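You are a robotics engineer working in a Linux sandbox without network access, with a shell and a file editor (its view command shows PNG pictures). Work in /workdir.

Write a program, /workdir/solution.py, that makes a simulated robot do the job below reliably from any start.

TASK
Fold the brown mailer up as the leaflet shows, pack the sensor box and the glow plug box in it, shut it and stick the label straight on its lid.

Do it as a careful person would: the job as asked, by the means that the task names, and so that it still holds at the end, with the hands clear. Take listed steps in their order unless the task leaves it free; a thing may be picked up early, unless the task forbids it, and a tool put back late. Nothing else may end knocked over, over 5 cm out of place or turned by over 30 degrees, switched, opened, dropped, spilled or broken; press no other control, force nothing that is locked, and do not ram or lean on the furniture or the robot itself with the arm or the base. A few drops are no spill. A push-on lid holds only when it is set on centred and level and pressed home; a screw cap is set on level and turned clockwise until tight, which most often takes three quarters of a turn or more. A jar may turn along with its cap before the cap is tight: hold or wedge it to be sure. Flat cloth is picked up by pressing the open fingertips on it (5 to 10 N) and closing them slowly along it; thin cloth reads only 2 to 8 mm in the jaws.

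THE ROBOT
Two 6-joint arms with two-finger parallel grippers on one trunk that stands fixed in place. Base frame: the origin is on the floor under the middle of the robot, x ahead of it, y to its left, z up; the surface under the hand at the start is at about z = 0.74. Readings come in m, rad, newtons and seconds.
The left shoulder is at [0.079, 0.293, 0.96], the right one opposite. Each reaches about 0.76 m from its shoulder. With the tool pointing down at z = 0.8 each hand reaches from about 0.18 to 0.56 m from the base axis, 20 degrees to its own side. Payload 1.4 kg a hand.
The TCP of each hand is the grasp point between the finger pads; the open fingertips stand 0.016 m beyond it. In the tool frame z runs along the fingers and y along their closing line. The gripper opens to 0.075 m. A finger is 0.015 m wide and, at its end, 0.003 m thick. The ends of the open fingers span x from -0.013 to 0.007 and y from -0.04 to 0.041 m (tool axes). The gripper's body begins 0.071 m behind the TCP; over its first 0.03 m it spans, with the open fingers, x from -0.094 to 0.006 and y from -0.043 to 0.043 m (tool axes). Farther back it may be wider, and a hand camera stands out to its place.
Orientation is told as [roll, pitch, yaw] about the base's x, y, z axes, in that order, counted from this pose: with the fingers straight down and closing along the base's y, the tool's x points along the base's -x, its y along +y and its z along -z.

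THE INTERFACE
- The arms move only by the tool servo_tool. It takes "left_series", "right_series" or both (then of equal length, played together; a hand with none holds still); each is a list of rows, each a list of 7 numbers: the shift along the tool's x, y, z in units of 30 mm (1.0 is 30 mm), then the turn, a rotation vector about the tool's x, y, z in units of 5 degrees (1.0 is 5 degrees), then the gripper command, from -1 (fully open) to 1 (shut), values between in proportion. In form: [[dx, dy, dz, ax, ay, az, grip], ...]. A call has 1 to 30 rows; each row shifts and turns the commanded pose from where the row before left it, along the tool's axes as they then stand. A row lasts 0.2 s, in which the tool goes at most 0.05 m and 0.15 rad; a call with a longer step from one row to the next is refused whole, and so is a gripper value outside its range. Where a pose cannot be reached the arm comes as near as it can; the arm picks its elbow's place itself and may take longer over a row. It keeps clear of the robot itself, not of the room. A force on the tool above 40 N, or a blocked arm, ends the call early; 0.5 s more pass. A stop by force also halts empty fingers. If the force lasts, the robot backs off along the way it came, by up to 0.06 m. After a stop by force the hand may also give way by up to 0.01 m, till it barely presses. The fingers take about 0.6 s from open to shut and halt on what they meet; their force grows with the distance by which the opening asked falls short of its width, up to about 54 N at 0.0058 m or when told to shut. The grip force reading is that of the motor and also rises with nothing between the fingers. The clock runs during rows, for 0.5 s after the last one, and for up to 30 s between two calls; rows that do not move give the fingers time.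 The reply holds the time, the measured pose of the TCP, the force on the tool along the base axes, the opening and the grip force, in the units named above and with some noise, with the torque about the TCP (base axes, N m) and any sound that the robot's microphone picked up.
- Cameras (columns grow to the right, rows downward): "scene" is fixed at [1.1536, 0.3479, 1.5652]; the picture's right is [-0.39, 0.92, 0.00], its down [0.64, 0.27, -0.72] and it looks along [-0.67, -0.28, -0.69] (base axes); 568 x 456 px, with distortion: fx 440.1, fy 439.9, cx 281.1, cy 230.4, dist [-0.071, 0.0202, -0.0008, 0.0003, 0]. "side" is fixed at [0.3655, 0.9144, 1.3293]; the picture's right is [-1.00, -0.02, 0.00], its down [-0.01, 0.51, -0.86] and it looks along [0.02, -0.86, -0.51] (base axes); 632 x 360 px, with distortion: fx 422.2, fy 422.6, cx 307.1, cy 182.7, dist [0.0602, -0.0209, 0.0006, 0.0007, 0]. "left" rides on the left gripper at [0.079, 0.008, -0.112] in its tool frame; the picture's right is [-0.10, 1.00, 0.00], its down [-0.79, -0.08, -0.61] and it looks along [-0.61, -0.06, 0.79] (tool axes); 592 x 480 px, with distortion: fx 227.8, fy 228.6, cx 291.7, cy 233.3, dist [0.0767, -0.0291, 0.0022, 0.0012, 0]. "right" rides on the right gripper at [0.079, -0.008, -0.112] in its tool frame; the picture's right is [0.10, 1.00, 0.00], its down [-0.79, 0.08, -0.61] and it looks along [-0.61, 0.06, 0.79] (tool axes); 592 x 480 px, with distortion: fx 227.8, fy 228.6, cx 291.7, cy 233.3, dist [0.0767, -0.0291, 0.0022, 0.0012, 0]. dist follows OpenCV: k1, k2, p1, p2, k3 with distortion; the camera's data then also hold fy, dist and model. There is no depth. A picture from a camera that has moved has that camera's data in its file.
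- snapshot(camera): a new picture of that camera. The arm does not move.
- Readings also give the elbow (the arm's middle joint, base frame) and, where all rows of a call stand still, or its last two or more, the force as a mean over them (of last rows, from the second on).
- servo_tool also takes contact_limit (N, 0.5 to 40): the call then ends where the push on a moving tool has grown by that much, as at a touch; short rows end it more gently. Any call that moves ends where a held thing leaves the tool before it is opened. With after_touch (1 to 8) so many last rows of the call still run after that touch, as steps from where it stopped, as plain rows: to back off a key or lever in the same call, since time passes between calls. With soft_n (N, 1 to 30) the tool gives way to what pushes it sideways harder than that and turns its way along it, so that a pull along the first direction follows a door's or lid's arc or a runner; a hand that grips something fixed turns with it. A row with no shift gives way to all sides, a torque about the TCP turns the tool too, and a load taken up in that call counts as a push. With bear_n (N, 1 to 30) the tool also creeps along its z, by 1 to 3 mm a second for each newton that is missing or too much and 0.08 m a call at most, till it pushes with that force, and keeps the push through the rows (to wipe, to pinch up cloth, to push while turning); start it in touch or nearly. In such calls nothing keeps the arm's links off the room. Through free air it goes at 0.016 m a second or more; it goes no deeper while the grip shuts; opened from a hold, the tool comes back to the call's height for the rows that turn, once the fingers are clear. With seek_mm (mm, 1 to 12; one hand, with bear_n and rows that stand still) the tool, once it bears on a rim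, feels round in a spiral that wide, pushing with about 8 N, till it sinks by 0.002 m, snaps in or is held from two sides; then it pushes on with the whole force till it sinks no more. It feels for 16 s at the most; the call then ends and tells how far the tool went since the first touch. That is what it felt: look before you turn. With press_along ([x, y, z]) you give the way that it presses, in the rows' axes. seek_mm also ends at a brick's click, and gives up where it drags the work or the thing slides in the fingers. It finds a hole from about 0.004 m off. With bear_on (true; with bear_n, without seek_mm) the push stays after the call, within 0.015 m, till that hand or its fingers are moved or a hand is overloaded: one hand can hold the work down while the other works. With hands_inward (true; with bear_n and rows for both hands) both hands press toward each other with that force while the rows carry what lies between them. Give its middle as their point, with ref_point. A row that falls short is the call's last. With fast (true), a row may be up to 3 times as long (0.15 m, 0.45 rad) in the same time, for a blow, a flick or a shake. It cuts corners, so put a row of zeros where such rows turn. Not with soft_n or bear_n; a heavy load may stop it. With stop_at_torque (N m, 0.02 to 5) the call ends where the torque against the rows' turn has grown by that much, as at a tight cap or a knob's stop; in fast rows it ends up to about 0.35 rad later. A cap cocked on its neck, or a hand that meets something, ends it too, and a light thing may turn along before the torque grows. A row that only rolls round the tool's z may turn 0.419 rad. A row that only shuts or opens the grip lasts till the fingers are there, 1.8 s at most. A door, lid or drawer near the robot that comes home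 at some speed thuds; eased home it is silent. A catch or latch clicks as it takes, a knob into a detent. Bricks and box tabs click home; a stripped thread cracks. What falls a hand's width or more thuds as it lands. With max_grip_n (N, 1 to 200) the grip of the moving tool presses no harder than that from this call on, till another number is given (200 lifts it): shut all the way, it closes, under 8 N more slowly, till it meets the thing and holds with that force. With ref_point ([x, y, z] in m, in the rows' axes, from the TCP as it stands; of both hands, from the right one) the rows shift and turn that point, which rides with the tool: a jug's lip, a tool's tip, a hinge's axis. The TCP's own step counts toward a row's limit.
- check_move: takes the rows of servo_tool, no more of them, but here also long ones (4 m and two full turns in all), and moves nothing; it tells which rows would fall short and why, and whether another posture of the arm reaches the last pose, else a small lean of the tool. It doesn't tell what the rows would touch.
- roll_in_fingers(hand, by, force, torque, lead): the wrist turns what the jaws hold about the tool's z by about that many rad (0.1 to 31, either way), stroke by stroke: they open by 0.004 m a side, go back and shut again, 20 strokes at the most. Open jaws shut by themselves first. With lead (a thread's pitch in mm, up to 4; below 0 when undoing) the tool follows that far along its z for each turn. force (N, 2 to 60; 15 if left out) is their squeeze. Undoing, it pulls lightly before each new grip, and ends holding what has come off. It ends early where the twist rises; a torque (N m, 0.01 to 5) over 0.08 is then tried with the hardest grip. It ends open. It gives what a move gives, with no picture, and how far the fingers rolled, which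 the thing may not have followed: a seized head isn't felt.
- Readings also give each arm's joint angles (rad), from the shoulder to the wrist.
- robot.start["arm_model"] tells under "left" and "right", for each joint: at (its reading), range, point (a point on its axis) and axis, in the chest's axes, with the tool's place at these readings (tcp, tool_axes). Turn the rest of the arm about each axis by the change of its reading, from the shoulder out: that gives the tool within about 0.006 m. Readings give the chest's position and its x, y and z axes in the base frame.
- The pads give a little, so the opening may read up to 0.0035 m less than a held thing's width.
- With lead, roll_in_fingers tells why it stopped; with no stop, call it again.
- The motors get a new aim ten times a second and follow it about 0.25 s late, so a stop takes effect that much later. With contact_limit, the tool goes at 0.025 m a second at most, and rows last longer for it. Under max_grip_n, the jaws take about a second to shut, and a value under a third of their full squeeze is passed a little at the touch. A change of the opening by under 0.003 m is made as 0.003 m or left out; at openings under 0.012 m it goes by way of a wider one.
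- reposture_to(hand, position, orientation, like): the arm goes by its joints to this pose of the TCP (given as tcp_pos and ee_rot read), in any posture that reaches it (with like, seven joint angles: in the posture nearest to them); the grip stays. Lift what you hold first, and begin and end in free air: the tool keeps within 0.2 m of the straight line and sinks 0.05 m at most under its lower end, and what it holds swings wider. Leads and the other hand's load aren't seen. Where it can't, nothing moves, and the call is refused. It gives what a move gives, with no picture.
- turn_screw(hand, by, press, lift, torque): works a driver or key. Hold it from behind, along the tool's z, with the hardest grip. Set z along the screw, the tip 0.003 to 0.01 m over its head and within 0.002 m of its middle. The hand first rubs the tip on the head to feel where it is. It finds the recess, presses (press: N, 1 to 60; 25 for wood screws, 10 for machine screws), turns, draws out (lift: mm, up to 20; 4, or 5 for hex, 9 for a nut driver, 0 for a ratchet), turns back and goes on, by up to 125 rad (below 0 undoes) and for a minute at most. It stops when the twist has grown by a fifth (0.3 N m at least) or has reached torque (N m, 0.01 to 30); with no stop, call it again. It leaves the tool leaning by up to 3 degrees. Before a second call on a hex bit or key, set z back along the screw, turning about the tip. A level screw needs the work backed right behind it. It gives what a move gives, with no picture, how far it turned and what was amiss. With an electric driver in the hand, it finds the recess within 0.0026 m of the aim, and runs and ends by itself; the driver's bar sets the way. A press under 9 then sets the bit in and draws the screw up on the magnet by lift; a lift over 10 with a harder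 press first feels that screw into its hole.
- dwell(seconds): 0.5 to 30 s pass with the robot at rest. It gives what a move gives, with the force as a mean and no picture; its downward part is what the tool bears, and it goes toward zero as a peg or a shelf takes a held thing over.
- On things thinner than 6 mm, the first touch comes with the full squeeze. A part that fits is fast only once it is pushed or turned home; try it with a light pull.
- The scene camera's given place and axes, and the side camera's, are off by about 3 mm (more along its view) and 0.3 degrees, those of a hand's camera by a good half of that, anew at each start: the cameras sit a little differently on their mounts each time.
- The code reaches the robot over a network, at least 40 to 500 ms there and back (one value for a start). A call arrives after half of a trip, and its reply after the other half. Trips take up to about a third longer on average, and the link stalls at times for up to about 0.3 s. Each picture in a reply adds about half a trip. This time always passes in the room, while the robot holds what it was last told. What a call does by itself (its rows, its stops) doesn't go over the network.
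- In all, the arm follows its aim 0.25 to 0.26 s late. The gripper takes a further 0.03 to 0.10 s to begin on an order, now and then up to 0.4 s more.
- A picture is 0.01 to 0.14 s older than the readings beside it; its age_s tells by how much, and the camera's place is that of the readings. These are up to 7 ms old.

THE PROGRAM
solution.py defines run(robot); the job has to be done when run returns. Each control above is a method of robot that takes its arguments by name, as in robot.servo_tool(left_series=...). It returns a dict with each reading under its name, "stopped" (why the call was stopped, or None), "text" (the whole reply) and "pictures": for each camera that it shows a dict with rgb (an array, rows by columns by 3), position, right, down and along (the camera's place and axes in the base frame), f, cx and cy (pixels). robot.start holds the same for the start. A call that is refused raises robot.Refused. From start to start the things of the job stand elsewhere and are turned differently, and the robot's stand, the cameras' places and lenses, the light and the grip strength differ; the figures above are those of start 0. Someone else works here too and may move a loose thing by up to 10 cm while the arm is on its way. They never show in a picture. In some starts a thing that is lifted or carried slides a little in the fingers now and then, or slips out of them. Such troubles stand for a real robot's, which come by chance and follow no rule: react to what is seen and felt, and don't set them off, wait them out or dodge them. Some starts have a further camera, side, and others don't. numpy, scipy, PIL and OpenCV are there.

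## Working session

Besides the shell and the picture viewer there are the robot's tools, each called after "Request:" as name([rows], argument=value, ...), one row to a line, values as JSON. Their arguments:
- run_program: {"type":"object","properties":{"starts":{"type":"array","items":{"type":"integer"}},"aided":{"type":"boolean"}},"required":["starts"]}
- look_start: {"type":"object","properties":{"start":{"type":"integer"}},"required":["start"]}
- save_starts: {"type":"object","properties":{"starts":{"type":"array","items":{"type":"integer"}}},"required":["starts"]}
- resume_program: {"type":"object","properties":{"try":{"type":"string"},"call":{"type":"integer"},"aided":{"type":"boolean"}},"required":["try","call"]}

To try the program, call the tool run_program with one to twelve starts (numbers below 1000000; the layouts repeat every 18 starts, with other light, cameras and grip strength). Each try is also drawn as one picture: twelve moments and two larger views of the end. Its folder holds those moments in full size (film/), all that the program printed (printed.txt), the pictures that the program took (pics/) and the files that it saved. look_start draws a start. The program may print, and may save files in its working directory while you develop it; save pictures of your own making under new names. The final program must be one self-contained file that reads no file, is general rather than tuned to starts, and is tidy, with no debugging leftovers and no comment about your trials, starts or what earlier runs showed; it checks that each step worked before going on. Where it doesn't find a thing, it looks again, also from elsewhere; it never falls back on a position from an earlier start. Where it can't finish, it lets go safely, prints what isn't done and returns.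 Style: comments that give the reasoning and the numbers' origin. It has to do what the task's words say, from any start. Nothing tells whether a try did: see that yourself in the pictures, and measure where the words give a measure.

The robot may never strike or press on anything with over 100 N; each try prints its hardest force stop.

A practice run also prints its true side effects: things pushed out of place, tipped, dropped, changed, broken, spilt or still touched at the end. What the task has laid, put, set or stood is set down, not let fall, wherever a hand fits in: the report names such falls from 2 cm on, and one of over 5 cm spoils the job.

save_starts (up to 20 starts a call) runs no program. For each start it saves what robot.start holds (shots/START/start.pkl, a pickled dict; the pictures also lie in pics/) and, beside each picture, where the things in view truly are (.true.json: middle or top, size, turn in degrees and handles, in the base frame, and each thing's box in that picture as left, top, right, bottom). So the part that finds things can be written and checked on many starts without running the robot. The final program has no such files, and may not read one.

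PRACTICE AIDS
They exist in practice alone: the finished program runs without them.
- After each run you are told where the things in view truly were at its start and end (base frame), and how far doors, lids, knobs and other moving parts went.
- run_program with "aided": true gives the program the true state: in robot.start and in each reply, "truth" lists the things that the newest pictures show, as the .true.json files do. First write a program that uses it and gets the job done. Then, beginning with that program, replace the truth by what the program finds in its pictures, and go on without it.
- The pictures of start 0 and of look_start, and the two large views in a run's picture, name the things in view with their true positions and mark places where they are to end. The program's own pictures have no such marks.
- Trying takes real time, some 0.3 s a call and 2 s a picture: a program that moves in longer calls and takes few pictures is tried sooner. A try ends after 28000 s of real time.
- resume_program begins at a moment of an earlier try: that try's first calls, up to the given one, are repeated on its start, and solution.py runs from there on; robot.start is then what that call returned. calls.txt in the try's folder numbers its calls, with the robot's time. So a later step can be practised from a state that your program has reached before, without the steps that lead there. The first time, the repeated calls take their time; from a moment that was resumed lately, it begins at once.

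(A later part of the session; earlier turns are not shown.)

```bash
cd /workdir && cat src/75_handle.py
```

```text
# ------------------------------------------------------------------ holding and moving things

HOLD_N, DRAG_N, GENTLE_N = 25.0, 12.0, 9.0
NEAR_EDGE = 0.30                   # the table begins up to 0.28 m ahead of the robot
CLEAR_Y = 0.42                     # the blank and the hands sweep the table up to here


def grid_of(*axes):
    return np.stack(np.meshgrid(*axes), -1).reshape(-1, len(axes))


WORK_PLACES = grid_of(np.arange(0.35, 0.53, 0.0125), np.arange(-0.14, 0.29, 0.02), rad(np.arange(-130, 6, 5)))


def way_between(a, b):
    """The change of x, y, yaw from one place to another, turning the short way."""
    change = np.array(b - a)
    change[..., 2] = wrap(change[..., 2])
    return change


def way_length(change):
    return np.linalg.norm(change * [1, 1, 0.12], axis=-1)


class Handler(Watcher):
    """Holds, slides and carries the mailer and the boxes."""

    def __init__(self, robot):
        super().__init__(robot)
        self.clamped = None     # (hand, wall) while a hand holds the mailer by a wall

    def go(self, hand, aim):
        """Travels to an aim in the mailer's frame and makes sure that the mailer is still there."""
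        self.reach(hand, aim.within(self.tracker.frame))
        before = self.tracker["mailer"][:3].copy()
        self.glance(hand)
        if way_length(way_between(before, self.tracker["mailer"][:3])) > 0.015:
            raise Moved("the mailer keeps moving")

    def trim(self, hand):
        """Takes out what friction leaves of a move; returns the force that this takes."""
        self.drive(hand, [], limit=4, tolerance=0.0015, tries=2)
        return self.arms[hand].push[:3]

    def arrive(self, hand, aim):
        self.move(hand, self.placed([aim]))
        return self.trim(hand)

    def pin(self, hand, aim, force=HOLD_N, way=0.06 * Z):
        """Presses the fingertips on the mailer, coming in from the given way."""
        self.go(hand, aim.moved(way))
        self.press(hand, aim.within(self.tracker.frame), force)

    def press(self, hand, aim, force):
        """Down by position first: force alone would bend the soft wrist and slide the tips."""
        self.move(hand, [aim.moved(0.008 * Z)])
        trim = self.trim(hand) * [1, 1, 0]
        self.lean_on(hand, aim.moved(-0.006 * Z).pushing(trim), aim, force)

    def lean_on(self, hand, first, aim, force):
        """The joints' friction adds to the force that is read, so the robot may stop; then less has to do."""
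        for share in (1, 0.7, 0.5):
            if self.move(hand, [first, aim.pushing(-share * force * Z)], 0.06):
                return

    def let_go(self, hand, *way):
        here = Aim(self.goal(hand))
        self.move(hand, [here, here.moved(0.01 * Z)] + [here.moved(self.tracker.frame[:3, :3] @ step) for step in way], 0.12)

    def release(self, hand, width=0.034, distance=0.06):
        here = Aim(self.goal(hand))
        self.move(hand, [here], 0.1)
        self.grip(hand, width, max_grip_n=200)
        self.move(hand, [backed(here, distance)])

    def ease(self, hand, aims):
        """Goes back with a springy flap: the force is gone by the third aim."""
        force = self.arms[hand].push[:3]
        self.move(hand, [aim.pushing(force * max(0, 1 - (i + 1) / 3)) for i, aim in enumerate(self.placed(aims))], 0.12)

    def pinch(self, hand, grasp, distance, near):
        """Takes a standing panel between the jaws, lining them up just before it."""
        self.go(hand, backed(grasp, distance))
        self.arrive(hand, backed(grasp, near))
        self.arrive(hand, grasp)
        self.grip(hand, 0)

    def clamp(self, hand, wall):
        """Holds the mailer down by its front wall, kept upright, or by a finished side wall."""
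        if self.clamped == (hand, wall):
            return
        self.unclamp()
        if wall == "front":
            self.pinch(hand, front_grasp(OTHER[hand], self.angle("front"), width=30), 0.05, 0.028)
        else:
            self.pinch(hand, side_grasp(hand, 42, width=34), 0.06, 0.04)
        self.clamped = hand, wall
        held, = self.placed([clamp_aim(hand, wall)])
        self.lean_on(hand, held, held, HOLD_N)
        if wall == "front":
            self.tracker.expect("front", 90, 3)

    def unclamp(self):
        if self.clamped:
            hand, self.clamped = self.clamped[0], None
            self.release(hand)
            self.glance(hand)

    def withdraw(self):
        """Takes both hands off the work, from wherever a step has ended."""
        self.clamped = None
        for hand in sorted(HANDS, key=lambda hand: np.linalg.norm(self.arms[hand].push)):
            arm = self.arms[hand]
            if clearance(self.balls(hand), self.obstacles() + [TABLE_TOP]) > 0.015 and not arm.push.any():
                continue
            with suppress(Failed):
                self.play({hand: [np.r_[self.joints(hand) - arm.bend(), np.zeros(6), arm.width]] * 4})
                arm.load = NO_LOAD
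                self.grip(hand, min(FULL_OPENING, self.width(hand) + 0.012), max_grip_n=200)
            for way in (-0.06 * self.goal(hand)[:3, 2], 0.06 * Z):
                with suppress(Failed):
                    self.move(hand, [Aim(self.goal(hand)).moved(way)], 0.08)
                    break

    # -------------------------------------------------------------- finding room

    def mailer_gap(self, places):
        """How far the mailer, folded as it is now, would be from the other things at these places."""
        poses = panel_poses(np.r_[0, 0, 0, self.tracker["mailer"][3:]])
        rim = np.vstack([apply(poses[name], np.c_[OUTLINES[name], np.zeros(len(OUTLINES[name]))]) for name in NAMES]) - TABLE * Z
        rim = rim[np.linalg.norm(rim[:, :2], axis=1) > 0.1][::2]
        frames = frame_at(places)
        return clearance((rim @ np.swapaxes(frames[..., :3, :3], -1, -2) + frames[..., None, :3, 3], 0), self.things.values())

    def room(self, places, needs):
        """The least comfort of some (hand, aim) pairs with the mailer at each of these places."""
        score, frames = np.full(len(places), 1.3), frame_at(places)
        for hand, aim in needs:
            keep = np.flatnonzero(score > 0)
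            poses = frames[keep] @ aim.at
            on_table = 1 + (poses[:, 0, 3] - NEAR_EDGE) / 0.03 + 99 * (aim.at[2, 3] > 0.01)
            push = np.hstack([frames[keep, :3, :3] @ part for part in aim.push.reshape(2, 3)]) if aim.push.any() else None
            score[keep] = np.min([score[keep], on_table, self.comfort(hand, poses, aim.width, self.things.values(), push=push)], 0)
        return score

    def choose_place(self, needs, *later):
        """The place with most room for a step, and for as many later ones as can be; and that room."""
        now = self.tracker["mailer"][:3]
        places = np.vstack([now, WORK_PLACES])
        score = self.room(places, needs)
        places, score = places[score > 0], score[score > 0]
        score = np.minimum(score, self.mailer_gap(places) / 0.02)
        if not (score > 0.05).any():
            raise Failed("there is no room to work on the mailer")
        worth, lasting = np.interp(score, [-9, 0.8, 1.3], [-9, 0.8, 1]) - 0.4 * way_length(way_between(now, places)), score
        for more in later:
            lasting = np.minimum(lasting, self.room(places, more))
            worth = worth + np.interp(lasting, [0.5, 0.8, 1.3], [0, 0.15, 0.2])
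        return places[np.argmax(worth)], score[np.argmax(worth)]

    def next_leg(self, place):
        """The first straight stretch of a way to a place on which the mailer keeps clear of things."""
        now = self.tracker["mailer"][:3]
        short = way_between(now, place)
        ends, vias = [], []
        for change in (short, short - [0, 0, 2 * np.pi * np.sign(short[2])])[:1 + (abs(short[2]) > rad(100))]:
            middle = grid_of(np.arange(0.3, 0.53, 0.03), np.arange(-0.06, 0.25, 0.04), now[2] + change[2] * np.array([0, 0.5, 1]))
            vias += [now + change, *middle]
            ends += [now + change] * (1 + len(middle))
        vias, ends = np.array(vias), np.array(ends)
        length = way_length(vias - now) + way_length(ends - vias) + 0.03 * (vias != ends).any(1)
        wanted, best = min(0.02, self.mailer_gap(np.array([now, place])).min() - 0.004), (-np.inf,)
        for i in np.argsort(length):
            if way_length(vias[i] - now) > 0.025 or i == 0:
                spare = self.mailer_gap(np.vstack([np.linspace(now, vias[i], 14), np.linspace(vias[i], ends[i], 14)])).min() - wanted
                best = max(best, (min(spare, 0) - 0.01 * length[i], i))
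                if spare >= 0:
                    break
        change = vias[best[1]] - now
        return change / np.ceil(abs(change[2]) / rad(65) + 1e-6)     # a wrist can follow about that far

    def settle(self, needs, *later):
        """Moves the mailer until the hands have room for a step."""
        if self.room(self.tracker["mailer"][None, :3], needs)[0] > 0.6:
            return
        for _ in range(9):
            (place, best), now = self.choose_place(needs, *later), self.tracker["mailer"][:3]
            if self.room(now[None], needs)[0] > 0.6 * min(1, best) and way_length(way_between(now, place)) < 0.03:
                return
            self.unclamp()
            self.trace(f"to {place[:2] * 1000} {deg(place[2]):.0f} room {best:.2f}")
            change = self.next_leg(place)
            shift = self.carry if self.angle("front") > 65 and self.angle("lid") < 45 else self.drag
            if not any(shift(change * share) for share in (1, 0.5, 0.25)):
                raise Failed("the hands cannot move the mailer where it is needed")
            self.look()
        raise Failed("the mailer does not stay where it is needed")

    def drag(self, change):
        """Slides the mailer by x, y, yaw under a fingertip of each hand; False if they cannot reach."""
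        state = self.tracker["mailer"].copy()
        frames = frame_at(state[:3] + np.linspace(0, 1, 7)[:, None] * change)
        poses = panel_poses(state)
        if self.angle("lid") > 80:
            spots, standing = [mm(x, y, 69) for x in (-70, 70) for y in (-35, 35)], []
        else:
            flat = [name for name in NAMES if poses[name][2, 2] > 0.998 and "top" not in name]
            standing = panel_blocks(state, [name for name in NAMES if poses[name][2, 2] < 0.9])
            spots = [np.r_[np.mean([PANELS[name][3].min(0), PANELS[name][3].max(0)], 0) + [dx, 0], CARD]
                     for name in flat for dx in ((0,) if " " in name else (-0.055, 0, 0.055))]
        options = {hand: [] for hand in HANDS}
        for hand in HANDS:
            chain = self.chains[hand]
            for spot in spots:
                point = apply(frames[3], spot)
                home = (chain.point[0] - point) * [1, 1, 0]
                for camera, lean, toward in [(camera, *way) for camera in (0, 60, -60)
                                             for way in ((0, home), (25, home), (25, -SIDE[hand] * Y))]:
                    path = frames @ inverse(frames[3]) @ tool(point, turn(Z * rad(camera)) @ home, lean, toward)
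                    score = self.comfort(hand, path, 0, self.things.values(), push=np.tile([0, 0, -DRAG_N, 0, 0, 0], (7, 1))).min()
                    if score > 0.4 and path[:, 0, 3].min() > NEAR_EDGE - 0.06 * (spot[2] < 0.01):
                        balls = arm_balls(chain, chain.angles(path), 0)
                        options[hand].append((min(score, clearance((balls[0][0], balls[1]), standing) / 0.025), path, balls))
        best = (0.4, None)
        for left in options["left"]:
            for right in options["right"]:
                score = min(left[0], right[0], gap(left[1][0], right[1][0])[0] / 0.15)
                if score > best[0]:
                    score = min(score, apart(left[2], right[2]).min() / 0.05)
                    best = max(best, (score, (left[1], right[1])), key=lambda option: option[0])
        if best[1] is None:
            return False
        for hand, path in zip(HANDS, best[1]):
            self.go(hand, Aim(inverse(frames[0]) @ shifted(path[0], 0.04 * Z), 0))
        paths = {hand: self.tracker.frame @ inverse(frames[0]) @ path for hand, path in zip(HANDS, best[1])}
        self.move_both({hand: [Aim(shifted(path[0], 0.008 * Z)), Aim(path[0], force=-DRAG_N * Z)] for hand, path in paths.items()}, 0.08)
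        # The table's friction, about 0.4 of the push, is made up for ahead of time.
        self.move_both({hand: [Aim(B, force=DRAG_N * (0.4 * unit((B - A)[:3, 3]) - Z)) for A, B in zip(path, path[1:])]
                        for hand, path in paths.items()}, 0.08)
        for _ in range(3):
            if max(np.linalg.norm(self.behind(hand)[:2]) for hand in HANDS) > 0.008:
                self.move_both({hand: [Aim(path[-1], force=self.arms[hand].push[:3] + 0.7 * self.correction(hand, np.array([X, Y])))]
                                for hand, path in paths.items()})
        ends = {hand: Aim(pose(self.tip(hand)[:3, 3], self.goal(hand)[:3, :3])) for hand in HANDS}
        self.move_both({hand: [end.pushing(-DRAG_N * Z), end, end.moved(0.05 * Z)] for hand, end in ends.items()}, 0.1)
        self.tracker.expect_place(state[:3] + change, 0.015, rad(6))
        return True

    def carry(self, change):
        """Moves the mailer by x, y, yaw by its front wall; False if no hand can."""
        wall, places = self.angle("front"), self.tracker["mailer"][:3] + np.linspace(0, 1, 7)[:, None] * change
        frames = frame_at(places)
        panels = panel_blocks(self.tracker["mailer"], [name for name in NAMES if name != "front"])

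        def score(way):
            hand, grasp = way
            entry = frames[0] @ np.array([grasp.at, backed(grasp, 0.05).at])
            return min(self.comfort(hand, frames @ grasp.at, 0, self.things.values()).min(),
                       self.comfort(hand, entry, grasp.width, panels, 0.008).min(), 1.2 - abs(grasp.at[0, 2]) / 2)

        hand, grasp = max(((hand, front_grasp(side, wall, x, lean, 30)) for hand in HANDS for side in HANDS
                           for x in (-44, -26, 26) for lean in (0, 16, 32)), key=score)
        if score((hand, grasp)) < 0.35:
            return False
        self.park(OTHER[hand])
        self.pinch(hand, grasp, 0.05, 0.025)
        grasp = Aim(grasp.at)
        self.move(hand, [grasp.moved(0.01 * Z).within(frame) for frame in frames], 0.06)
        self.tracker.expect_place(places[-1], 0.006, rad(3))
        self.arrive(hand, grasp)
        self.release(hand, 0.03, 0.05)
        return True

    # -------------------------------------------------------------- the boxes

    def box_way(self, name):
        """How the left hand best takes a box from the table: comfort, flip and lean."""
        back, low, high = self.things[name]
        others = [thing for thing in self.obstacles() if thing is not self.things[name]]

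        def score(flip, lean):
            grasp = box_grasp(flip, lean).within(inverse(back))
            poses = np.array([aim.at for aim in (grasp.moved(0.008 * Z), backed(grasp, 0.06), grasp.moved(0.04 * Z))])
            return min(1, self.comfort("left", poses, 2 * high[1] + 0.03, others, 0.008).min()) - lean / 100

        return max((score(flip, lean), flip, lean) for flip in (1, -1) for lean in (0, 10, 20, 30))

    def draw_near(self, name):
        """Slides a box that cannot be taken where it lies, with both fingertips on its top."""
        back, _, high = self.things[name]
        frame = inverse(back)
        others = [thing for key, thing in self.things.items() if key != name]
        home = unit((self.chains["left"].point[0] - frame[:3, 3]) * [1, 1, 0])
        far = np.linalg.norm(self.chains["left"].point[0, :2] - frame[:2, 3]) > 0.5
        top = Aim(tool(frame[:3, 3] + high[2] * Z, home, 45 if far else 0), 0.02)
        steps = [0.08 * home] if far else [0.06 * heading(a) for a in rad(np.arange(-90, 91, 30))]
        step = max(steps, key=lambda step: clearance((frame[None, :3, 3] + step, 0), others + [BEAM]))
        self.reach("left", top.moved(0.035 * Z))
        self.press("left", top, 6)
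        self.move("left", [top.moved(step).pushing(6 * (0.4 * unit(step) - Z))], 0.06)
        self.let_go("left", 0.05 * Z)

    def take(self, name):
        """The left hand lifts a box off the table; returns the lean that it holds it with."""
        for _ in range(6):
            score, flip, lean = self.box_way(name)
            back, _, high = self.things[name]
            grasp = box_grasp(flip, lean, 2 * high[1] + 0.03)
            if score < 0.1:
                self.draw_near(name)
            else:
                self.reach("left", backed(grasp.within(inverse(back)), 0.06))
            self.find_box(name)
            distance, angle = gap(inverse(back), inverse(self.things[name][0]))
            if score < 0.1 or distance > 0.015 or angle > rad(15):
                continue
            grasp = grasp.within(inverse(self.things[name][0]))
            for aim in (backed(grasp, 0.025), grasp):
                self.move("left", [aim])
                self.trim("left")
            self.grip("left", 0, max_grip_n=GENTLE_N)
            if abs(self.width("left") - 2 * high[1]) < 0.007:
                self.move("left", [Aim(grasp.at).moved(0.02 * Z)], 0.08)
            if abs(self.width("left") - 2 * high[1]) < 0.007:
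                middle = np.linspace(-1, 1, 5)[:, None] * (high[0] - 0.01) * X + high[2] / 2 * Z
                self.arms["left"].load = np.c_[apply(inverse(box_grasp(flip, lean).at), middle), np.full(5, 0.016)]
                del self.things[name]
                self.trace(f"taken {flip} {lean}")
                return lean
            self.release("left", grasp.width)
            self.find_box(name)
        raise Failed(f"the {name} cannot be picked up")

    def bear(self, aim):
        """Carries the box in the left hand to an aim in the base frame."""
        self.reach("left", aim)
        if self.width("left") < 0.012:
            self.arms["left"].load = NO_LOAD
            raise Moved("a box keeps slipping out of the hand")

    def put_down(self, aim, spare, distance):
        """Lowers the box onto what is under it, opens by that much and backs off."""
        self.move("left", [backed(aim, 0.002)])
        self.trim("left")
        self.move("left", [backed(aim, -0.002)])
        self.grip("left", min(FULL_OPENING, self.width("left") + spare), max_grip_n=200)
        self.arms["left"].load = NO_LOAD
        self.move("left", [backed(aim, distance)], 0.1)

    def aside(self, name):
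        """Whether a box lies out of the way of the folding."""
        if name not in self.things:
            return name in self.packed
        back, low, high = self.things[name]
        return apply(inverse(back), grid_of(*zip(low, high)))[:, 1].min() > CLEAR_Y

    def set_aside(self, name):
        lean = self.take(name)
        spots = frame_at(grid_of(np.arange(0.32, 0.56, 0.015), np.arange(0.45, 0.53, 0.015), rad(np.arange(-180, 180, 30))))
        axis = np.linspace(-0.5, 0.5, 5)[:, None] * (BOXES[name][0] - 0.02) * spots[:, None, :3, 0] + spots[:, None, :3, 3]
        half, grasp = BOXES[name][1] / 2, box_grasp(1, lean)
        score = np.min([self.comfort("left", spots @ aim.at, FULL_OPENING, self.things.values(), 0.012) for aim in (grasp, backed(grasp, 0.06))]
                       + [clearance((axis, half), self.obstacles()) / 0.025, (axis[..., 0].min(1) - NEAR_EDGE) / 0.02,
                          (axis[..., 1].min(1) - half - CLEAR_Y) / 0.025], 0)
        down = grasp.within(spots[np.argmax(np.minimum(score, 1) - spots[:, 0, 3])])
        self.bear(down.moved(0.02 * Z))
        self.put_down(down, 0.025, 0.06)
        self.find_box(name)
```

```bash
cd /workdir && cat src/80_job.py dev/harness.py dev/x10.py dev/build.py
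```

```text
# ------------------------------------------------------------------ the job

class Step:
    """A part of the job: its words, how it is done and checked, the hardest poses that it asks
    of the hands (in the mailer's frame), and the hand and wall that hold the mailer meanwhile."""

    def __init__(self, what, act, done, clamp=None, tries=4, **aims):
        self.what, self.act, self.done, self.clamp, self.tries = what, act, done, clamp, tries
        self.needs = [(hand, aim) for hand in aims for aim in aims[hand]]
        if clamp:
            self.needs += [(clamp[0], backed(clamp_aim(*clamp), 0.055)), (clamp[0], clamp_aim(*clamp).pushing(-HOLD_N * Z))]


class Job(Handler):
    def __init__(self, robot):
        super().__init__(robot)
        self.latched = set()

    # -------------------------------------------------------------- front and back wall

    def stroke(self, hand, flap):
        """Lifts a flat flap's edge off the table."""
        self.pin(hand, stroke_aim(hand, flap, -2), 22, 0.04 * Z)
        # The jaws shut no farther than the flap is long, or the hind finger would slide onto it.
        length = EDGES[flap][2]
        self.grip(hand, (length + 1) / 1000, max_grip_n=9)
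        aims = [stroke_aim(hand, flap, a, 1000 * self.width(hand), 25) for a in np.linspace(4, 40, 7)]
        for i, aim in enumerate(aims):
            aim.width = (length - 4) / 1000 if i else None
        self.move(hand, self.placed(aims), 0.06)
        self.trace("stroked", 90)
        self.move(hand, self.placed([stroke_aim(hand, flap, 40, 75, 10)]), max_grip_n=200)
        self.move(hand, self.placed([stroke_aim(hand, flap, a).moved(z * Z) for a, z in ((40, 0.008), (20, 0.04))]), 0.1)

    def raise_back(self):
        self.pin("right", BACK_PIN)
        self.go("left", back_aim(*BACK_START).moved(0.05 * Z))
        self.arrive("left", back_aim(*BACK_START))
        self.drive("left", self.placed([back_aim(*p) for p in BACK]), tries=2, limit=10)
        self.robot.dwell(seconds=28)
        self.trace("peak", 120)
        out = [back_aim(a, 0, 50, 108, -70, lean, 70) for a, lean in ((140, 32), (115, 38), (95, 46), (78, 50))]
        self.ease("left", out + [backed(out[-1], 0.04)])
        self.let_go("right", mm(0, -40, 40))

    def raise_front(self):
        self.park("right")
        self.pin("left", FRONT_PIN, way=mm(0, -35, 30))
        first = front_aim(0, 80).moved(0.005 * Z)
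        self.go("right", first.moved(0.05 * Z))
        self.arrive("right", first)
        way = [(min(self.angle("front") - 6, 20), 60), (25, 56), (45, 52), (70, 50), (90, 50), (115, 50), (140, 48), (156, 46)]
        self.drive("right", self.placed([front_aim(*p) for p in way]), tries=2, limit=10)
        self.robot.dwell(seconds=28)
        self.trace("peak", 80)
        self.ease("right", [front_aim(a, 46) for a in (140, 115, 95, 78)] + [backed(front_aim(78, 46), 0.03)])
        self.let_go("left", mm(0, -25, 30), mm(0, -50, 85))

    # -------------------------------------------------------------- side walls

    def fold_ear(self, side, wall):
        lean, now = self.angle(wall), self.angle(f"{side} {wall} ear")
        first = ear_aim(side, wall, now, lean, 18, 26)
        self.go(side, backed(first, 0.04))
        self.arrive(side, first)
        # Beyond 90 degrees the push bends the wall outward, so the finger slides down the ear meanwhile.
        way = [ear_aim(side, wall, a, min(90, lean + 6 * (a > 0)), 4, np.interp(a, [70, 130], [26, 12]))
               for a in (now, 10, 50, 75, 100, 125, 146) if a >= now]
        self.drive(side, self.placed(way), limit=8, tries=2)
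        self.trace("ear", 100)
        self.robot.dwell(seconds=8)
        out = [ear_aim(side, wall, a, lean, 4, 14) for a in (120, 95, 68)]
        self.ease(side, out + [backed(out[-1], 0.04)])

    def right_back_wall(self, side):
        """Pulls the back wall upright by its ear."""
        lean = self.angle("back")
        grasp = at(side, on_panel("right back ear", (122, 96, 1.4), ear=90, back=lean), -90, 30, -90, 30)
        self.pinch(side, grasp, 0.045, 0.025)
        self.drive(side, self.placed([Aim(about(mm(0, WALL_Y, 1.4), X * rad(96 - lean)) @ grasp.at)]), limit=5, tries=1)
        self.trace("righted", 0)
        here = Aim(self.goal(side), 0.03)
        self.move(side, [here, backed(here, 0.045)])

    def roll_wall(self, side):
        if not self.latched and self.angle("back") < 84:
            self.right_back_wall(side)
        first = roll_aim(side, *ROLL_START)
        self.go(side, first.moved(0.04 * Z))
        self.arrive(side, first)
        self.drive(side, self.placed([roll_aim(side, *p) for p in ROLL]), tries=0)
        self.trace("rolled", 0)
        self.seat_tabs(side)

    def seat_tabs(self, side):
        """The tabs ride on the floor and lift the wall's top; sliding down in a light pinch draws them into their slots."""
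        high, middle, low = self.placed([side_grasp(side, 34).moved(-z * Z) for z in (0, 0.006, 0.018)])
        for width in (0.0095, 0.009, 0.010, 0.0085, 0.0095, 0.008):
            self.move(side, [Aim(high.at, 0.02)], 0.06)
            self.move(side, [Aim(high.at, (0.02 + width) / 2), Aim(high.at, width)], 0.04)
            squeeze = self.reading[side + "_finger_force"]
            self.trace(f"pinched {squeeze}")
            if squeeze < 18:
                self.move(side, [low.pushing(-(4 + 1.3 * squeeze) * Z)], 0.04)
                self.move(side, [middle.moved(-0.006 * Z)])
            self.grip(side, 0.032)
            self.grip(side, 0.017)
            self.trace(f"test {self.reading[side + '_finger_force']}", 0)
            if self.reading[side + "_finger_force"] < 3:
                break
        self.grip(side, 0.032)
        self.move(side, [backed(middle, 0.07)])

    def stands(self, side):
        """Whether a side wall stays rolled over by itself, which it does only with its tabs home."""
        if abs(self.angle(f"{side} outer") - 90) < 8 and self.angle(f"{side} top") + self.angle(f"{side} inner") > 168:
            self.latched.add(side)
        return side in self.latched

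    # -------------------------------------------------------------- packing

    def pack(self, name):
        down = berth_aim(name, self.take(name))
        # The box stays low over the table until it is beside the mailer, in case it slips.
        self.bear(self.placed([down.moved(mm(-170, 0, 16))])[0])
        self.bear(self.placed([down.moved(0.085 * Z)])[0])
        self.glance("left")
        self.arrive("left", backed(down, 0.068))
        self.put_down(self.placed([down])[0], 0.008, 0.085)

    def push_forward(self):
        """Spreads the jaws between the first box and the back wall, which leaves 7 mm for the tuck.

        A plain push would slide the light mailer along."""
        self.go("left", backed(spread_aim(0), 0.085))
        self.arrive("left", spread_aim(0))
        self.move("left", self.placed([spread_aim(t) for t in np.linspace(0.2, 1, 7)]), 0.05)
        self.drive("left", [], limit=3, tolerance=0.0015, tries=2)
        end = Aim(spread_aim(1).at, 0.03)
        self.move("left", self.placed([end, backed(end, 0.085)]), 0.1)

    # -------------------------------------------------------------- the lid

    def bend_tuck(self):
        def turning(lid, tuck, rest):
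            return Aim(tuck_grasp("right", lid, tuck).at, torque=0.23 * rad(tuck - rest) * X)

        self.pinch("right", tuck_grasp("right", self.angle("lid"), self.angle("tuck"), 36), 0.075, 0.055)
        self.move("right", self.placed([turning(-14, 50, 24), turning(-22, 80, 40), turning(-28, 108, 55)]), 0.08)
        self.trace("bent", 90, 10)
        self.move("right", self.placed([turning(-20, 80, 55), turning(-14, 55, 55)]), 0.08)
        self.release("right", 0.04, 0.075)

    def fold_wing(self, side):
        lid, now = self.angle("lid"), rad(self.angle(f"{side} wing"))
        first = wing_aim(side, lid, WING_X + 46 * np.cos(now), 46 * np.sin(now) - 20, 56)
        self.go(side, backed(first, 0.035))
        self.arrive(side, first)
        self.drive(side, self.placed([wing_aim(side, lid, *p) for p in WING]), limit=8, tries=2)
        self.move(side, self.placed([wing_aim(side, lid, 46, 20, 21.5)]), 0.05)
        self.trace("wing", 60)
        self.robot.dwell(seconds=8)
        self.move(side, self.placed([wing_aim(side, lid, *p) for p in ((52, 40, 50), (80, 42, 56), (115, 36, 56))]), 0.1)

    def shut(self):
        self.pin("left", rim_aim("left"), 20, mm(-25, 0, 35))
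        lid, tuck = self.angle("lid"), self.angle("tuck")
        first = tuck_aim("right", lid, tuck, off=16)
        self.go("right", first.moved(0.02 * Z))
        self.arrive("right", first)
        way = [(lid, tuck), (lid + 15, tuck + 3), (25, 58), (36, 66), (40, 80), (40, 94), (38, 107), (39, 116)]
        self.drive("right", self.placed([tuck_aim("right", *p) for p in way]), limit=10, tries=2)
        self.trace("tuck", 90, 3)
        push = self.arms["right"].push[:3]
        for y, z, width in ((-36, 96, 60), (-40, 87, 40), (-42, 83, 26)):
            self.move("right", [aim.pushing(push) for aim in self.placed([jaw_aim("right", (15, y, z), 56, width)])], 0.05)
        self.trace("pinch", 90, 3)
        for y, z, lean, width, force in ((-27, 100, 20, 40, 2), (-32, 72, 12, 44, 8)):
            self.move("right", self.placed([jaw_aim("right", (15, y, z), lean, width, -1).pushing(-force * Z)]), 0.05)
        self.trace("shut", 90, 3)
        self.robot.dwell(seconds=28)
        self.let_go("right", 0.05 * Z)
        self.let_go("left", mm(-25, 0, 35))

    # -------------------------------------------------------------- the label

    def label_way(self):
        """The swing and flip with which the right hand can best both take the label and lay it."""
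        feeder = inverse(self.things["feeder"][0])

        def score(way):
            taking = feeder @ np.array([backed(label_aim(-28, 4, 35, *way), 0.035).at, label_aim(-16, 80, 35, *way).at])
            laying = [("right", label_aim(y, z, 45, *way).within(LABEL_SEAT)) for y, z in LAY + [(-58, 36)]]
            here = self.room(self.tracker["mailer"][None, :3], laying)[0]
            return min(1, self.comfort("right", taking, 0.03, panel_blocks(self.tracker["mailer"])).min()) + 0.4 * max(here, 0) - abs(way[0]) / 300

        return max(((swing, flip) for swing in (0, 15, -15, 30, -30) for flip in (1, -1)), key=score)

    def stick_label(self):
        self.park("left")
        way = self.label_way()
        lay = [label_aim(y, z, 45, *way).within(LABEL_SEAT) for y, z in LAY]
        out = [label_aim(y, z, 45, *way, 14).within(LABEL_SEAT) for y, z in ((-19, 21), (-32, 26), (-58, 36))]
        self.settle([("right", aim) for aim in lay + out] + [("left", LABEL_PIN)])
        grasp = label_aim(-28, 4, 35, *way, 30)
        feeder = inverse(self.things["feeder"][0])
        self.reach("right", backed(grasp, 0.035).within(feeder))
        self.find_label()
        if gap(feeder, inverse(self.things["feeder"][0]))[0] > 0.015:
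            raise Moved("the label keeps moving")
        feeder = inverse(self.things["feeder"][0])
        for aim in (backed(grasp, 0.02), grasp):
            self.move("right", [aim.within(feeder)])
            self.trim("right")
        self.grip("right", 0)
        self.move("right", [label_aim(y, z, 35, *way).within(feeder) for y, z in ((-26, 14), (-20, 30), (-16, 50), (-16, 80))], 0.04)
        self.trace("label taken", 0)
        self.reach("right", self.placed(lay)[0])
        self.glance("right")
        self.arrive("right", lay[0])
        self.move("right", self.placed(lay[1:]), 0.04)
        self.pin("left", LABEL_PIN, 8, mm(-15, 0, 35))
        self.move("right", self.placed(out), 0.03)
        self.let_go("left", mm(-15, 0, 35))
        self.trace("label laid", 0)
        self.park("left")
        self.go("right", label_press("right", 27).moved(0.03 * Z))
        for y in (27, 0, -27):
            self.press("right", self.placed([label_press("right", y)])[0], 10)
            self.let_go("right")
        self.let_go("right", 0.05 * Z)

    # -------------------------------------------------------------- the order of work

    def stages(self):
        """The leaflet's steps, in groups within which a step may be undone by a later one."""
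        def over(crease, angle):
            return lambda: self.angle(crease) > angle

        def edge(hand, flap):
            crease = f"{hand} {flap}" if flap == "inner" else flap
            return Step(f"lifting the {crease} flap's edge", partial(self.stroke, hand, flap), over(crease, 9), tries=5,
                        **{hand: [stroke_aim(hand, flap, tilt, 75, 25) for tilt in (0, 20, 40)]})

        def side_wall(side, clamp):
            steps = []
            for wall in ("front", "back"):
                first = ear_aim(side, wall, -13, 85, 18, 26)
                aims = [backed(first, 0.04), first, ear_aim(side, wall, 146, 88), backed(ear_aim(side, wall, 68, 88), 0.04)]
                steps.append(Step(f"folding the {side} {wall} ear", partial(self.fold_ear, side, wall),
                                  over(f"{side} {wall} ear", 70), clamp, **{side: aims}))
            aims = [roll_aim(side, *p) for p in [ROLL_START] + ROLL[::2]] + [backed(side_grasp(side, 18), 0.085)]
            return steps + [Step(f"rolling the {side} wall", partial(self.roll_wall, side), partial(self.stands, side), clamp, **{side: aims})]

        def box(name):
            return Step(f"packing the {name}", partial(self.pack, name), lambda: name in self.packed,
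                        left=[berth_aim(name), berth_aim(name).moved(0.085 * Z), berth_aim(name).moved(mm(-170, 0, 16))])

        def wing(side):
            return Step(f"folding the {side} wing", partial(self.fold_wing, side), over(f"{side} wing", 86), (OTHER[side], "front"),
                        **{side: [backed(wing_aim(side, -12, 128, -20, 56), 0.035), wing_aim(side, -12, *WING[-1])]})

        return [
            [Step(f"moving the {name} out of the way", partial(self.set_aside, name), partial(self.aside, name)) for name in BOXES],
            [edge("left", "front"), edge("left", "tuck")],
            [Step("raising the back wall", self.raise_back, over("back", 70), right=[BACK_PIN.pushing(-HOLD_N * Z)],
                  left=[back_aim(*p) for p in [BACK_START] + BACK[1::2]])],
            [edge("left", "front"),
             Step("raising the front wall", self.raise_front, over("front", 72), left=[FRONT_PIN.pushing(-HOLD_N * Z)],
                  right=[front_aim(*p) for p in ((0, 80), (45, 52), (90, 50), (120, 48), (156, 46))])],
            [edge("right", "inner"), edge("left", "inner")],
            side_wall("left", ("right", "front")),
            side_wall("right", ("left", "side")),
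            [box("glow plug box"),
             Step("making room for the second box", self.push_forward, lambda: self.packed["glow plug box"][1] < -0.02,
                  left=[spread_aim(0), backed(spread_aim(1), 0.085)])],
            [box("sensor box")],
            [Step("bending the tuck", self.bend_tuck, over("tuck", 36), ("left", "front"),
                  right=[backed(tuck_grasp("right", -14, 20, 36), 0.075), tuck_grasp("right", -28, 108)]),
             wing("right"), wing("left"),
             Step("shutting the lid", self.shut, over("lid", 86), left=[rim_aim("left").pushing(-20 * Z)],
                  right=[tuck_aim("right", -12, 48, 16).moved(0.02 * Z), *(tuck_aim("right", *p) for p in ((25, 58), (40, 80), (39, 116))),
                         jaw_aim("right", (15, -42, 83), 56, 26), jaw_aim("right", (15, -32, 72), 12, 44, -1)])],
            [Step("sticking the label on", self.stick_label, lambda: self.labelled)],
        ]

    def attempt(self, step, later):
        self.trace("== " + step.what)
        self.settle(step.needs, *[other.needs for other in later[:4]])
        if step.clamp:
            self.clamp(*step.clamp)
        else:
            self.unclamp()
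            for hand in set(HANDS) - {hand for hand, _ in step.needs} if step.needs else ():
                self.park(hand)
        step.act()

    def work(self, stages):
        """Does the first step that the pictures show undone until a stage is complete; takes finished stages off the list."""
        while stages:
            step = next((step for step in stages[0] if not step.done()), None)
            if step is None:
                del stages[0]
                continue
            if step.tries <= 0:
                raise Failed(f"{step.what} did not succeed")
            try:
                self.attempt(step, sum(stages, [])[stages[0].index(step) + 1:])
                step.tries -= 1
            except (Failed, self.robot.Refused) as trouble:
                print(f"{step.what}: {trouble}")
                step.tries -= 0.5 if isinstance(trouble, Moved) else 1
                self.withdraw()
            self.look()

# ================= DEV HARNESS =================
import pickle, base64, traceback, zlib
np.set_printoptions(precision=1,suppress=True,linewidth=200)
class Spy:
    def __init__(s,robot):
        s.r=robot; s.start=robot.start; s.n=0; s.log=[]; s.truth={}; s.last=robot.start; s.rig=None; s.tag=''
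        s.note(robot.start)
    def note(s,r):
        for t in r.get('truth') or []: s.truth[t['name']]=t
    def __getattr__(s,name):
        f=getattr(s.r,name)
        def call(**kw):
            s.n+=1
            r=f(**kw)
            e=dict(n=s.n,name=name,kw=kw,tag=s.tag,r={k:v for k,v in r.items() if k not in('pictures','text','truth')})
            if name=='snapshot':
                c=kw['camera']; p=dict(r['pictures'][c]); p['rgb']=cv2.imencode('.png',np.asarray(p['rgb']))[1].tobytes(); e['pic']=p; e['truth']=r.get('truth'); s.note(r)
                e['q']={h:np.array(s.last[h+'_joint angles'])[JOINTS] for h in HANDS}; e['w']={h:s.last[h+'_gripper_width'] for h in HANDS}
            elif 'time_s' in r:
                s.last=r
                x=[f'{k}: {v}' for k,v in r.items() if k not in s.start and 'allow' not in k and 'mean force' not in k and 'stops so far' not in k and not k.startswith('stopped in') and k not in('truth','pictures')]
                if r['stopped'] or x: print(f'   [{s.n}] !!',r['stopped'] or '',*x)
                if STRICT and (r['stopped'] and 'force' in r['stopped'] or any('out of reach' in k for k in r)): s.log.append(e); raise RuntimeError('short')
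            if s.rig is not None:
                e['x']=s.rig.tracker.x.copy(); e['qd']={h:s.rig.arms[h].q.copy() for h in HANDS}; e['lead']={h:s.rig.arms[h].lead.copy() for h in HANDS}; e['push']={h:s.rig.arms[h].push.copy() for h in HANDS}
                if name=='snapshot': e['cov']=s.rig.tracker.cov.astype('f8').copy()
            s.log.append(e)
            return r
        return call
SPY=None; CKPT={}; STRICT=False
import builtins
OUT=open('full.txt','w')
def print(*a): builtins.print(*a,file=OUT,flush=True)
def shout(*a): print(*a); builtins.print(*a)
def say(*a): print(f'[{SPY.n} t={SPY.last["time_s"]:.0f}]',*a)
def dump_state(g):
    d={k:v for k,v in g.__dict__.items() if k not in('robot','chains','arms','tracker','reading','fixed_cameras','film','show') and not callable(v)}
    return dict(n=SPY.n,x=g.tracker.x.copy(),cov=g.tracker.cov.copy(),arms={h:{k:(v.copy() if hasattr(v,'copy') else v) for k,v in a.__dict__.items() if k!='chain'} for h,a in g.arms.items()},
                model=SPY.model,chest=SPY.chest,cams=g.fixed_cameras,extra=pickle.loads(pickle.dumps(d)),reading={k:v for k,v in SPY.last.items() if k not in('pictures','truth')},truth=dict(SPY.truth))
def ckpt(g,name,quiet=False):
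    CKPT[name]=dump_state(g)
    if not quiet: print(f'== ckpt {name} call {SPY.n} t={SPY.last["time_s"]:.0f}')
TRUE={n:'brown mailer '+{'front':'front wall','back':'back wall','tuck':'tuck flap'}.get(n,n).replace('outer','outer wall').replace('inner','inner wall').replace('top','wall top').replace('wing','lid wing') for n in CREASES}
def short(n): return ''.join(w[0] for w in n.split()).upper() if ' ' in n else n
def true_state():
    m=SPY.truth['brown mailer']; return np.r_[m['centre'][:2],rad(m['yaw']),[rad(SPY.truth.get(TRUE[n],{}).get('now',0)) for n in CREASES]]
LAST=np.zeros(3+len(CREASES))
def text(x,diff=False):
    keep=np.abs(x-LAST)>0.012 if diff else np.abs(x)>0.035
    t=(f'({x[0]*1000:.0f},{x[1]*1000:.0f},{deg(x[2]):.0f}) ' if not diff or np.abs((x-LAST)[:3]*[1,1,0.1]).max()>0.0015 else '')
    if diff:
        LAST[3:][keep[3:]]=x[3:][keep[3:]]
        if t: LAST[:3]=x[:3]
    return t+' '.join(f'{short(n)}={deg(a):.0f}' for n,a,k in zip(CREASES,x[3:],keep[3:]) if k)
def true_text():
    m=SPY.truth.get('brown mailer')
    return text(true_state(),True)+(f" TILT {m['tilt']} z {m['centre'][2]}" if m['tilt'] else '') if m else ''
def peek(g,*cams,tag=''):
    old=SPY.tag; SPY.tag=tag or old
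    for c in cams or ('scene',): SPY.snapshot(camera=c)
    SPY.tag=old; say(tag,'|',true_text())
def where(g,h,tag=''):
    M=inverse(g.tracker.frame); a=apply(M,g.tip(h)[:3,3])*1000; b=apply(M,g.goal(h)[:3,3])*1000
    say(tag,h,'at',a,'off',a-b,'F',M[:3,:3]@g.force(h),'w %.1f'%(g.width(h)*1000))
def run(robot):
    global SPY
    SPY=Spy(robot)
    st=pickle.loads(zlib.decompress(base64.b64decode(RESUME))) if RESUME else None
    if st:
        SPY.start=dict(st['reading']); SPY.start.update(arm_model=st['model'],pictures={c:None for c in st['cams']}); SPY.start['chest position']=st['chest']; SPY.n=st['n']; SPY.last=SPY.start; SPY.truth=st['truth']
    SPY.model=SPY.start['arm_model']; SPY.chest=SPY.start['chest position']
    g=make(SPY); SPY.rig=g
    if st:
        g.tracker.x=st['x']; g.tracker.cov=st['cov']; g.__dict__.update(st['extra'])
        for h in HANDS: g.arms[h].__dict__.update(st['arms'][h])
    try: experiment(g)
    except Exception: shout(traceback.format_exc(limit=-3))
    ckpt(g,'end')
    pickle.dump(dict(log=SPY.log,ckpt=CKPT,model=SPY.model,chest=SPY.chest,start=None if st else robot.start),open('log.pkl','wb'))
class Aided(Job):
    film=('scene',)
    def glance(s,h): s.look(h,quiet=True)
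    def find_box(s,n): s.look('left',*s.fixed_cameras[:1],quiet=True)
    def find_label(s): del s.things['feeder']; s.look('right',quiet=True)
    def look(s,*cams,quiet=False):
        old=SPY.tag; SPY.tag='glance' if quiet else 'look'; views=[s.view(c) for c in cams or s.fixed_cameras+list(HANDS)]; SPY.tag=old
        x=true_state(); tr=s.tracker; F=inverse(frame_at(x[:3])); note=''
        for n in BOXES if not len(s.arms['left'].load) else ():
            t=SPY.truth[n]; h=np.array(t['size'])/2; T=frame_at([*t['centre'][:2],rad(t['yaw'])]); s.things[n]=block(T,h*[-1,-1,0],h*[1,1,2])
            if np.linalg.norm(t['centre'][:2]-x[:2])<0.08:
                del s.things[n]; p=place_of(F@T)
                if n not in s.packed or np.abs(p-s.packed[n])[:2].max()>0.003: note+=f" {n[:4]}({p[0]*1000:.0f},{p[1]*1000:.0f},{wrap(deg(p[2]),180):.0f}) tilt {t['tilt']}"
                s.packed[n]=p
        t=SPY.truth['label']; T=pose(t['centre'],turn(Z*rad(t['yaw']))); s.things.setdefault('feeder',block(T,mm(-62,-42,-75),mm(62,105,12)))
        if np.linalg.norm(t['centre'][:2]-x[:2])<0.06 and not quiet: s.labelled=True; note+=f" label {(F@T)[:3,3]*1000} {deg(place_of(F@T)[2]):.0f} {t['foot_top_z']}"
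        t=SPY.truth.get('mailer leaflet')
        if t: s.things['easel']=block(frame_at([*t['centre'][:2],rad(t['yaw']+90)])@pose([-0.0965,0,0],turn(Y*rad(27))),[0,-.21,0],[.01,.21,.3])
        if np.linalg.norm(x[:2]-tr.x[:2])>0.003 or abs(wrap(x[2]-tr.x[2]))>rad(1.2): tr.expect_place(x[:3],0.001,rad(0.5))
        else: tr.loosen(0.001,rad(0.3))
        for n,a in zip(CREASES,x[3:]): tr.expect(n,deg(a),0.5)
        f=tr.update(views,(6,4,3,3))
        if not quiet: say('look %.2f'%f,true_text(),note)
    show=None
    def trace(s,label,az=None,el=None):
        if label.startswith(('==','to ')): return print(' ',label)
        if s.show is not None and not label.startswith(s.show): return
        M=s.tracker.frame[:3,:3].T; t=''
        for h in HANDS:
            if 0.01<np.abs(s.arms[h].push[:3]).max() and abs(s.arms[h].push[2]+HOLD_N)>0.01: t+=f" {h[0]} off{-M@s.behind(h)*1000} F{M@s.arms[h].push[:3]} "
        t+=' w%.1f/%.1f'%(s.width('left')*1000,s.width('right')*1000)
        if az is not None:
            old=SPY.tag; SPY.tag=label
            for c in s.film: SPY.snapshot(camera=c)
            SPY.tag=old; t+=' | '+true_text()
        say(label,t.replace('[ ','[').replace('  ',' '))
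    def attempt(s,step,later): ckpt(s,str(SPY.n),True); super().attempt(step,later)
def make(robot): return (Aided if AIDED else Job)(robot)
AIDED=True
def calibrate(g):
    tr=g.tracker; S=g.robot.start['pictures']
    v=g.view('scene',S['scene']); pl,sc=find_blank([v],tr); tr.expect_place(pl,0.01,0.05); tr.update([v])
    for h in HANDS: tr.update([g.view(h,S[h])],(30,20,12,8,5,3,3))
    fits=[]
    for h in HANDS:
        s=-SIDE[h]; g.park(OTHER[h])
        for d,a,lean,tw in [((0,0.04,0.15),180,0,0),((0.02,0.04,0.11),130,35,130),((0.0,0.07,0.12),80,20,160),((0.04,0.08,0.11),160,45,75),((-0.03,0.04,0.11),220,35,120),((0.0,0.12,0.10),170,25,-110)]:
            for t in np.linspace(0,1,8):
                c=np.r_[tr.x[:2]*(1-t)+t*np.array([0.36,s*0.12]),TABLE]; T=tool(c+np.array(d)*[1,s,1],heading(s*rad(a)),lean,heading(s*rad(tw))); q=g.chains[h].angles(T)
                if g.chains[h].margin(q)>0.2 and clearance(arm_balls(g.chains[h],q,0),[BEAM])>0.03: break
            g.reach(h,Aim(T,0)); fits.append(tr.update([g.view(h)]))
    g.park(h); say('cal',np.array(fits)*100,text(tr['mailer']),'true',true_text())
def experiment(g):
    if not RESUME: calibrate(g)
    g.look(); stages=g.stages()
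    while RESUME and all(s.done() for s in stages[0]): del stages[0]
    g.work(stages)
    for h in HANDS: g.park(h)
    g.look(); shout('finished',SPY.n,SPY.last['time_s'])
import sys,glob,pickle,base64,zlib
# build.py exp.py [run ckpt]   |  build.py final
src=''.join(open(f).read() for f in sorted(glob.glob('/workdir/src/*.py')))
if sys.argv[1]!='final':
    res=''
    if len(sys.argv)>2:
        st=pickle.load(open(f'/workdir/runs/{sys.argv[2]}/log.pkl','rb'))['ckpt'][sys.argv[3]]
        res=base64.b64encode(zlib.compress(pickle.dumps(st))).decode(); print('resume',sys.argv[2],'call',st['n'])
    src+=open('/workdir/dev/harness.py').read()+open(sys.argv[1]).read()+f'\nRESUME={res!r}\n'
compile(src,'solution.py','exec')
open('/workdir/solution.py','w').write(src)
```

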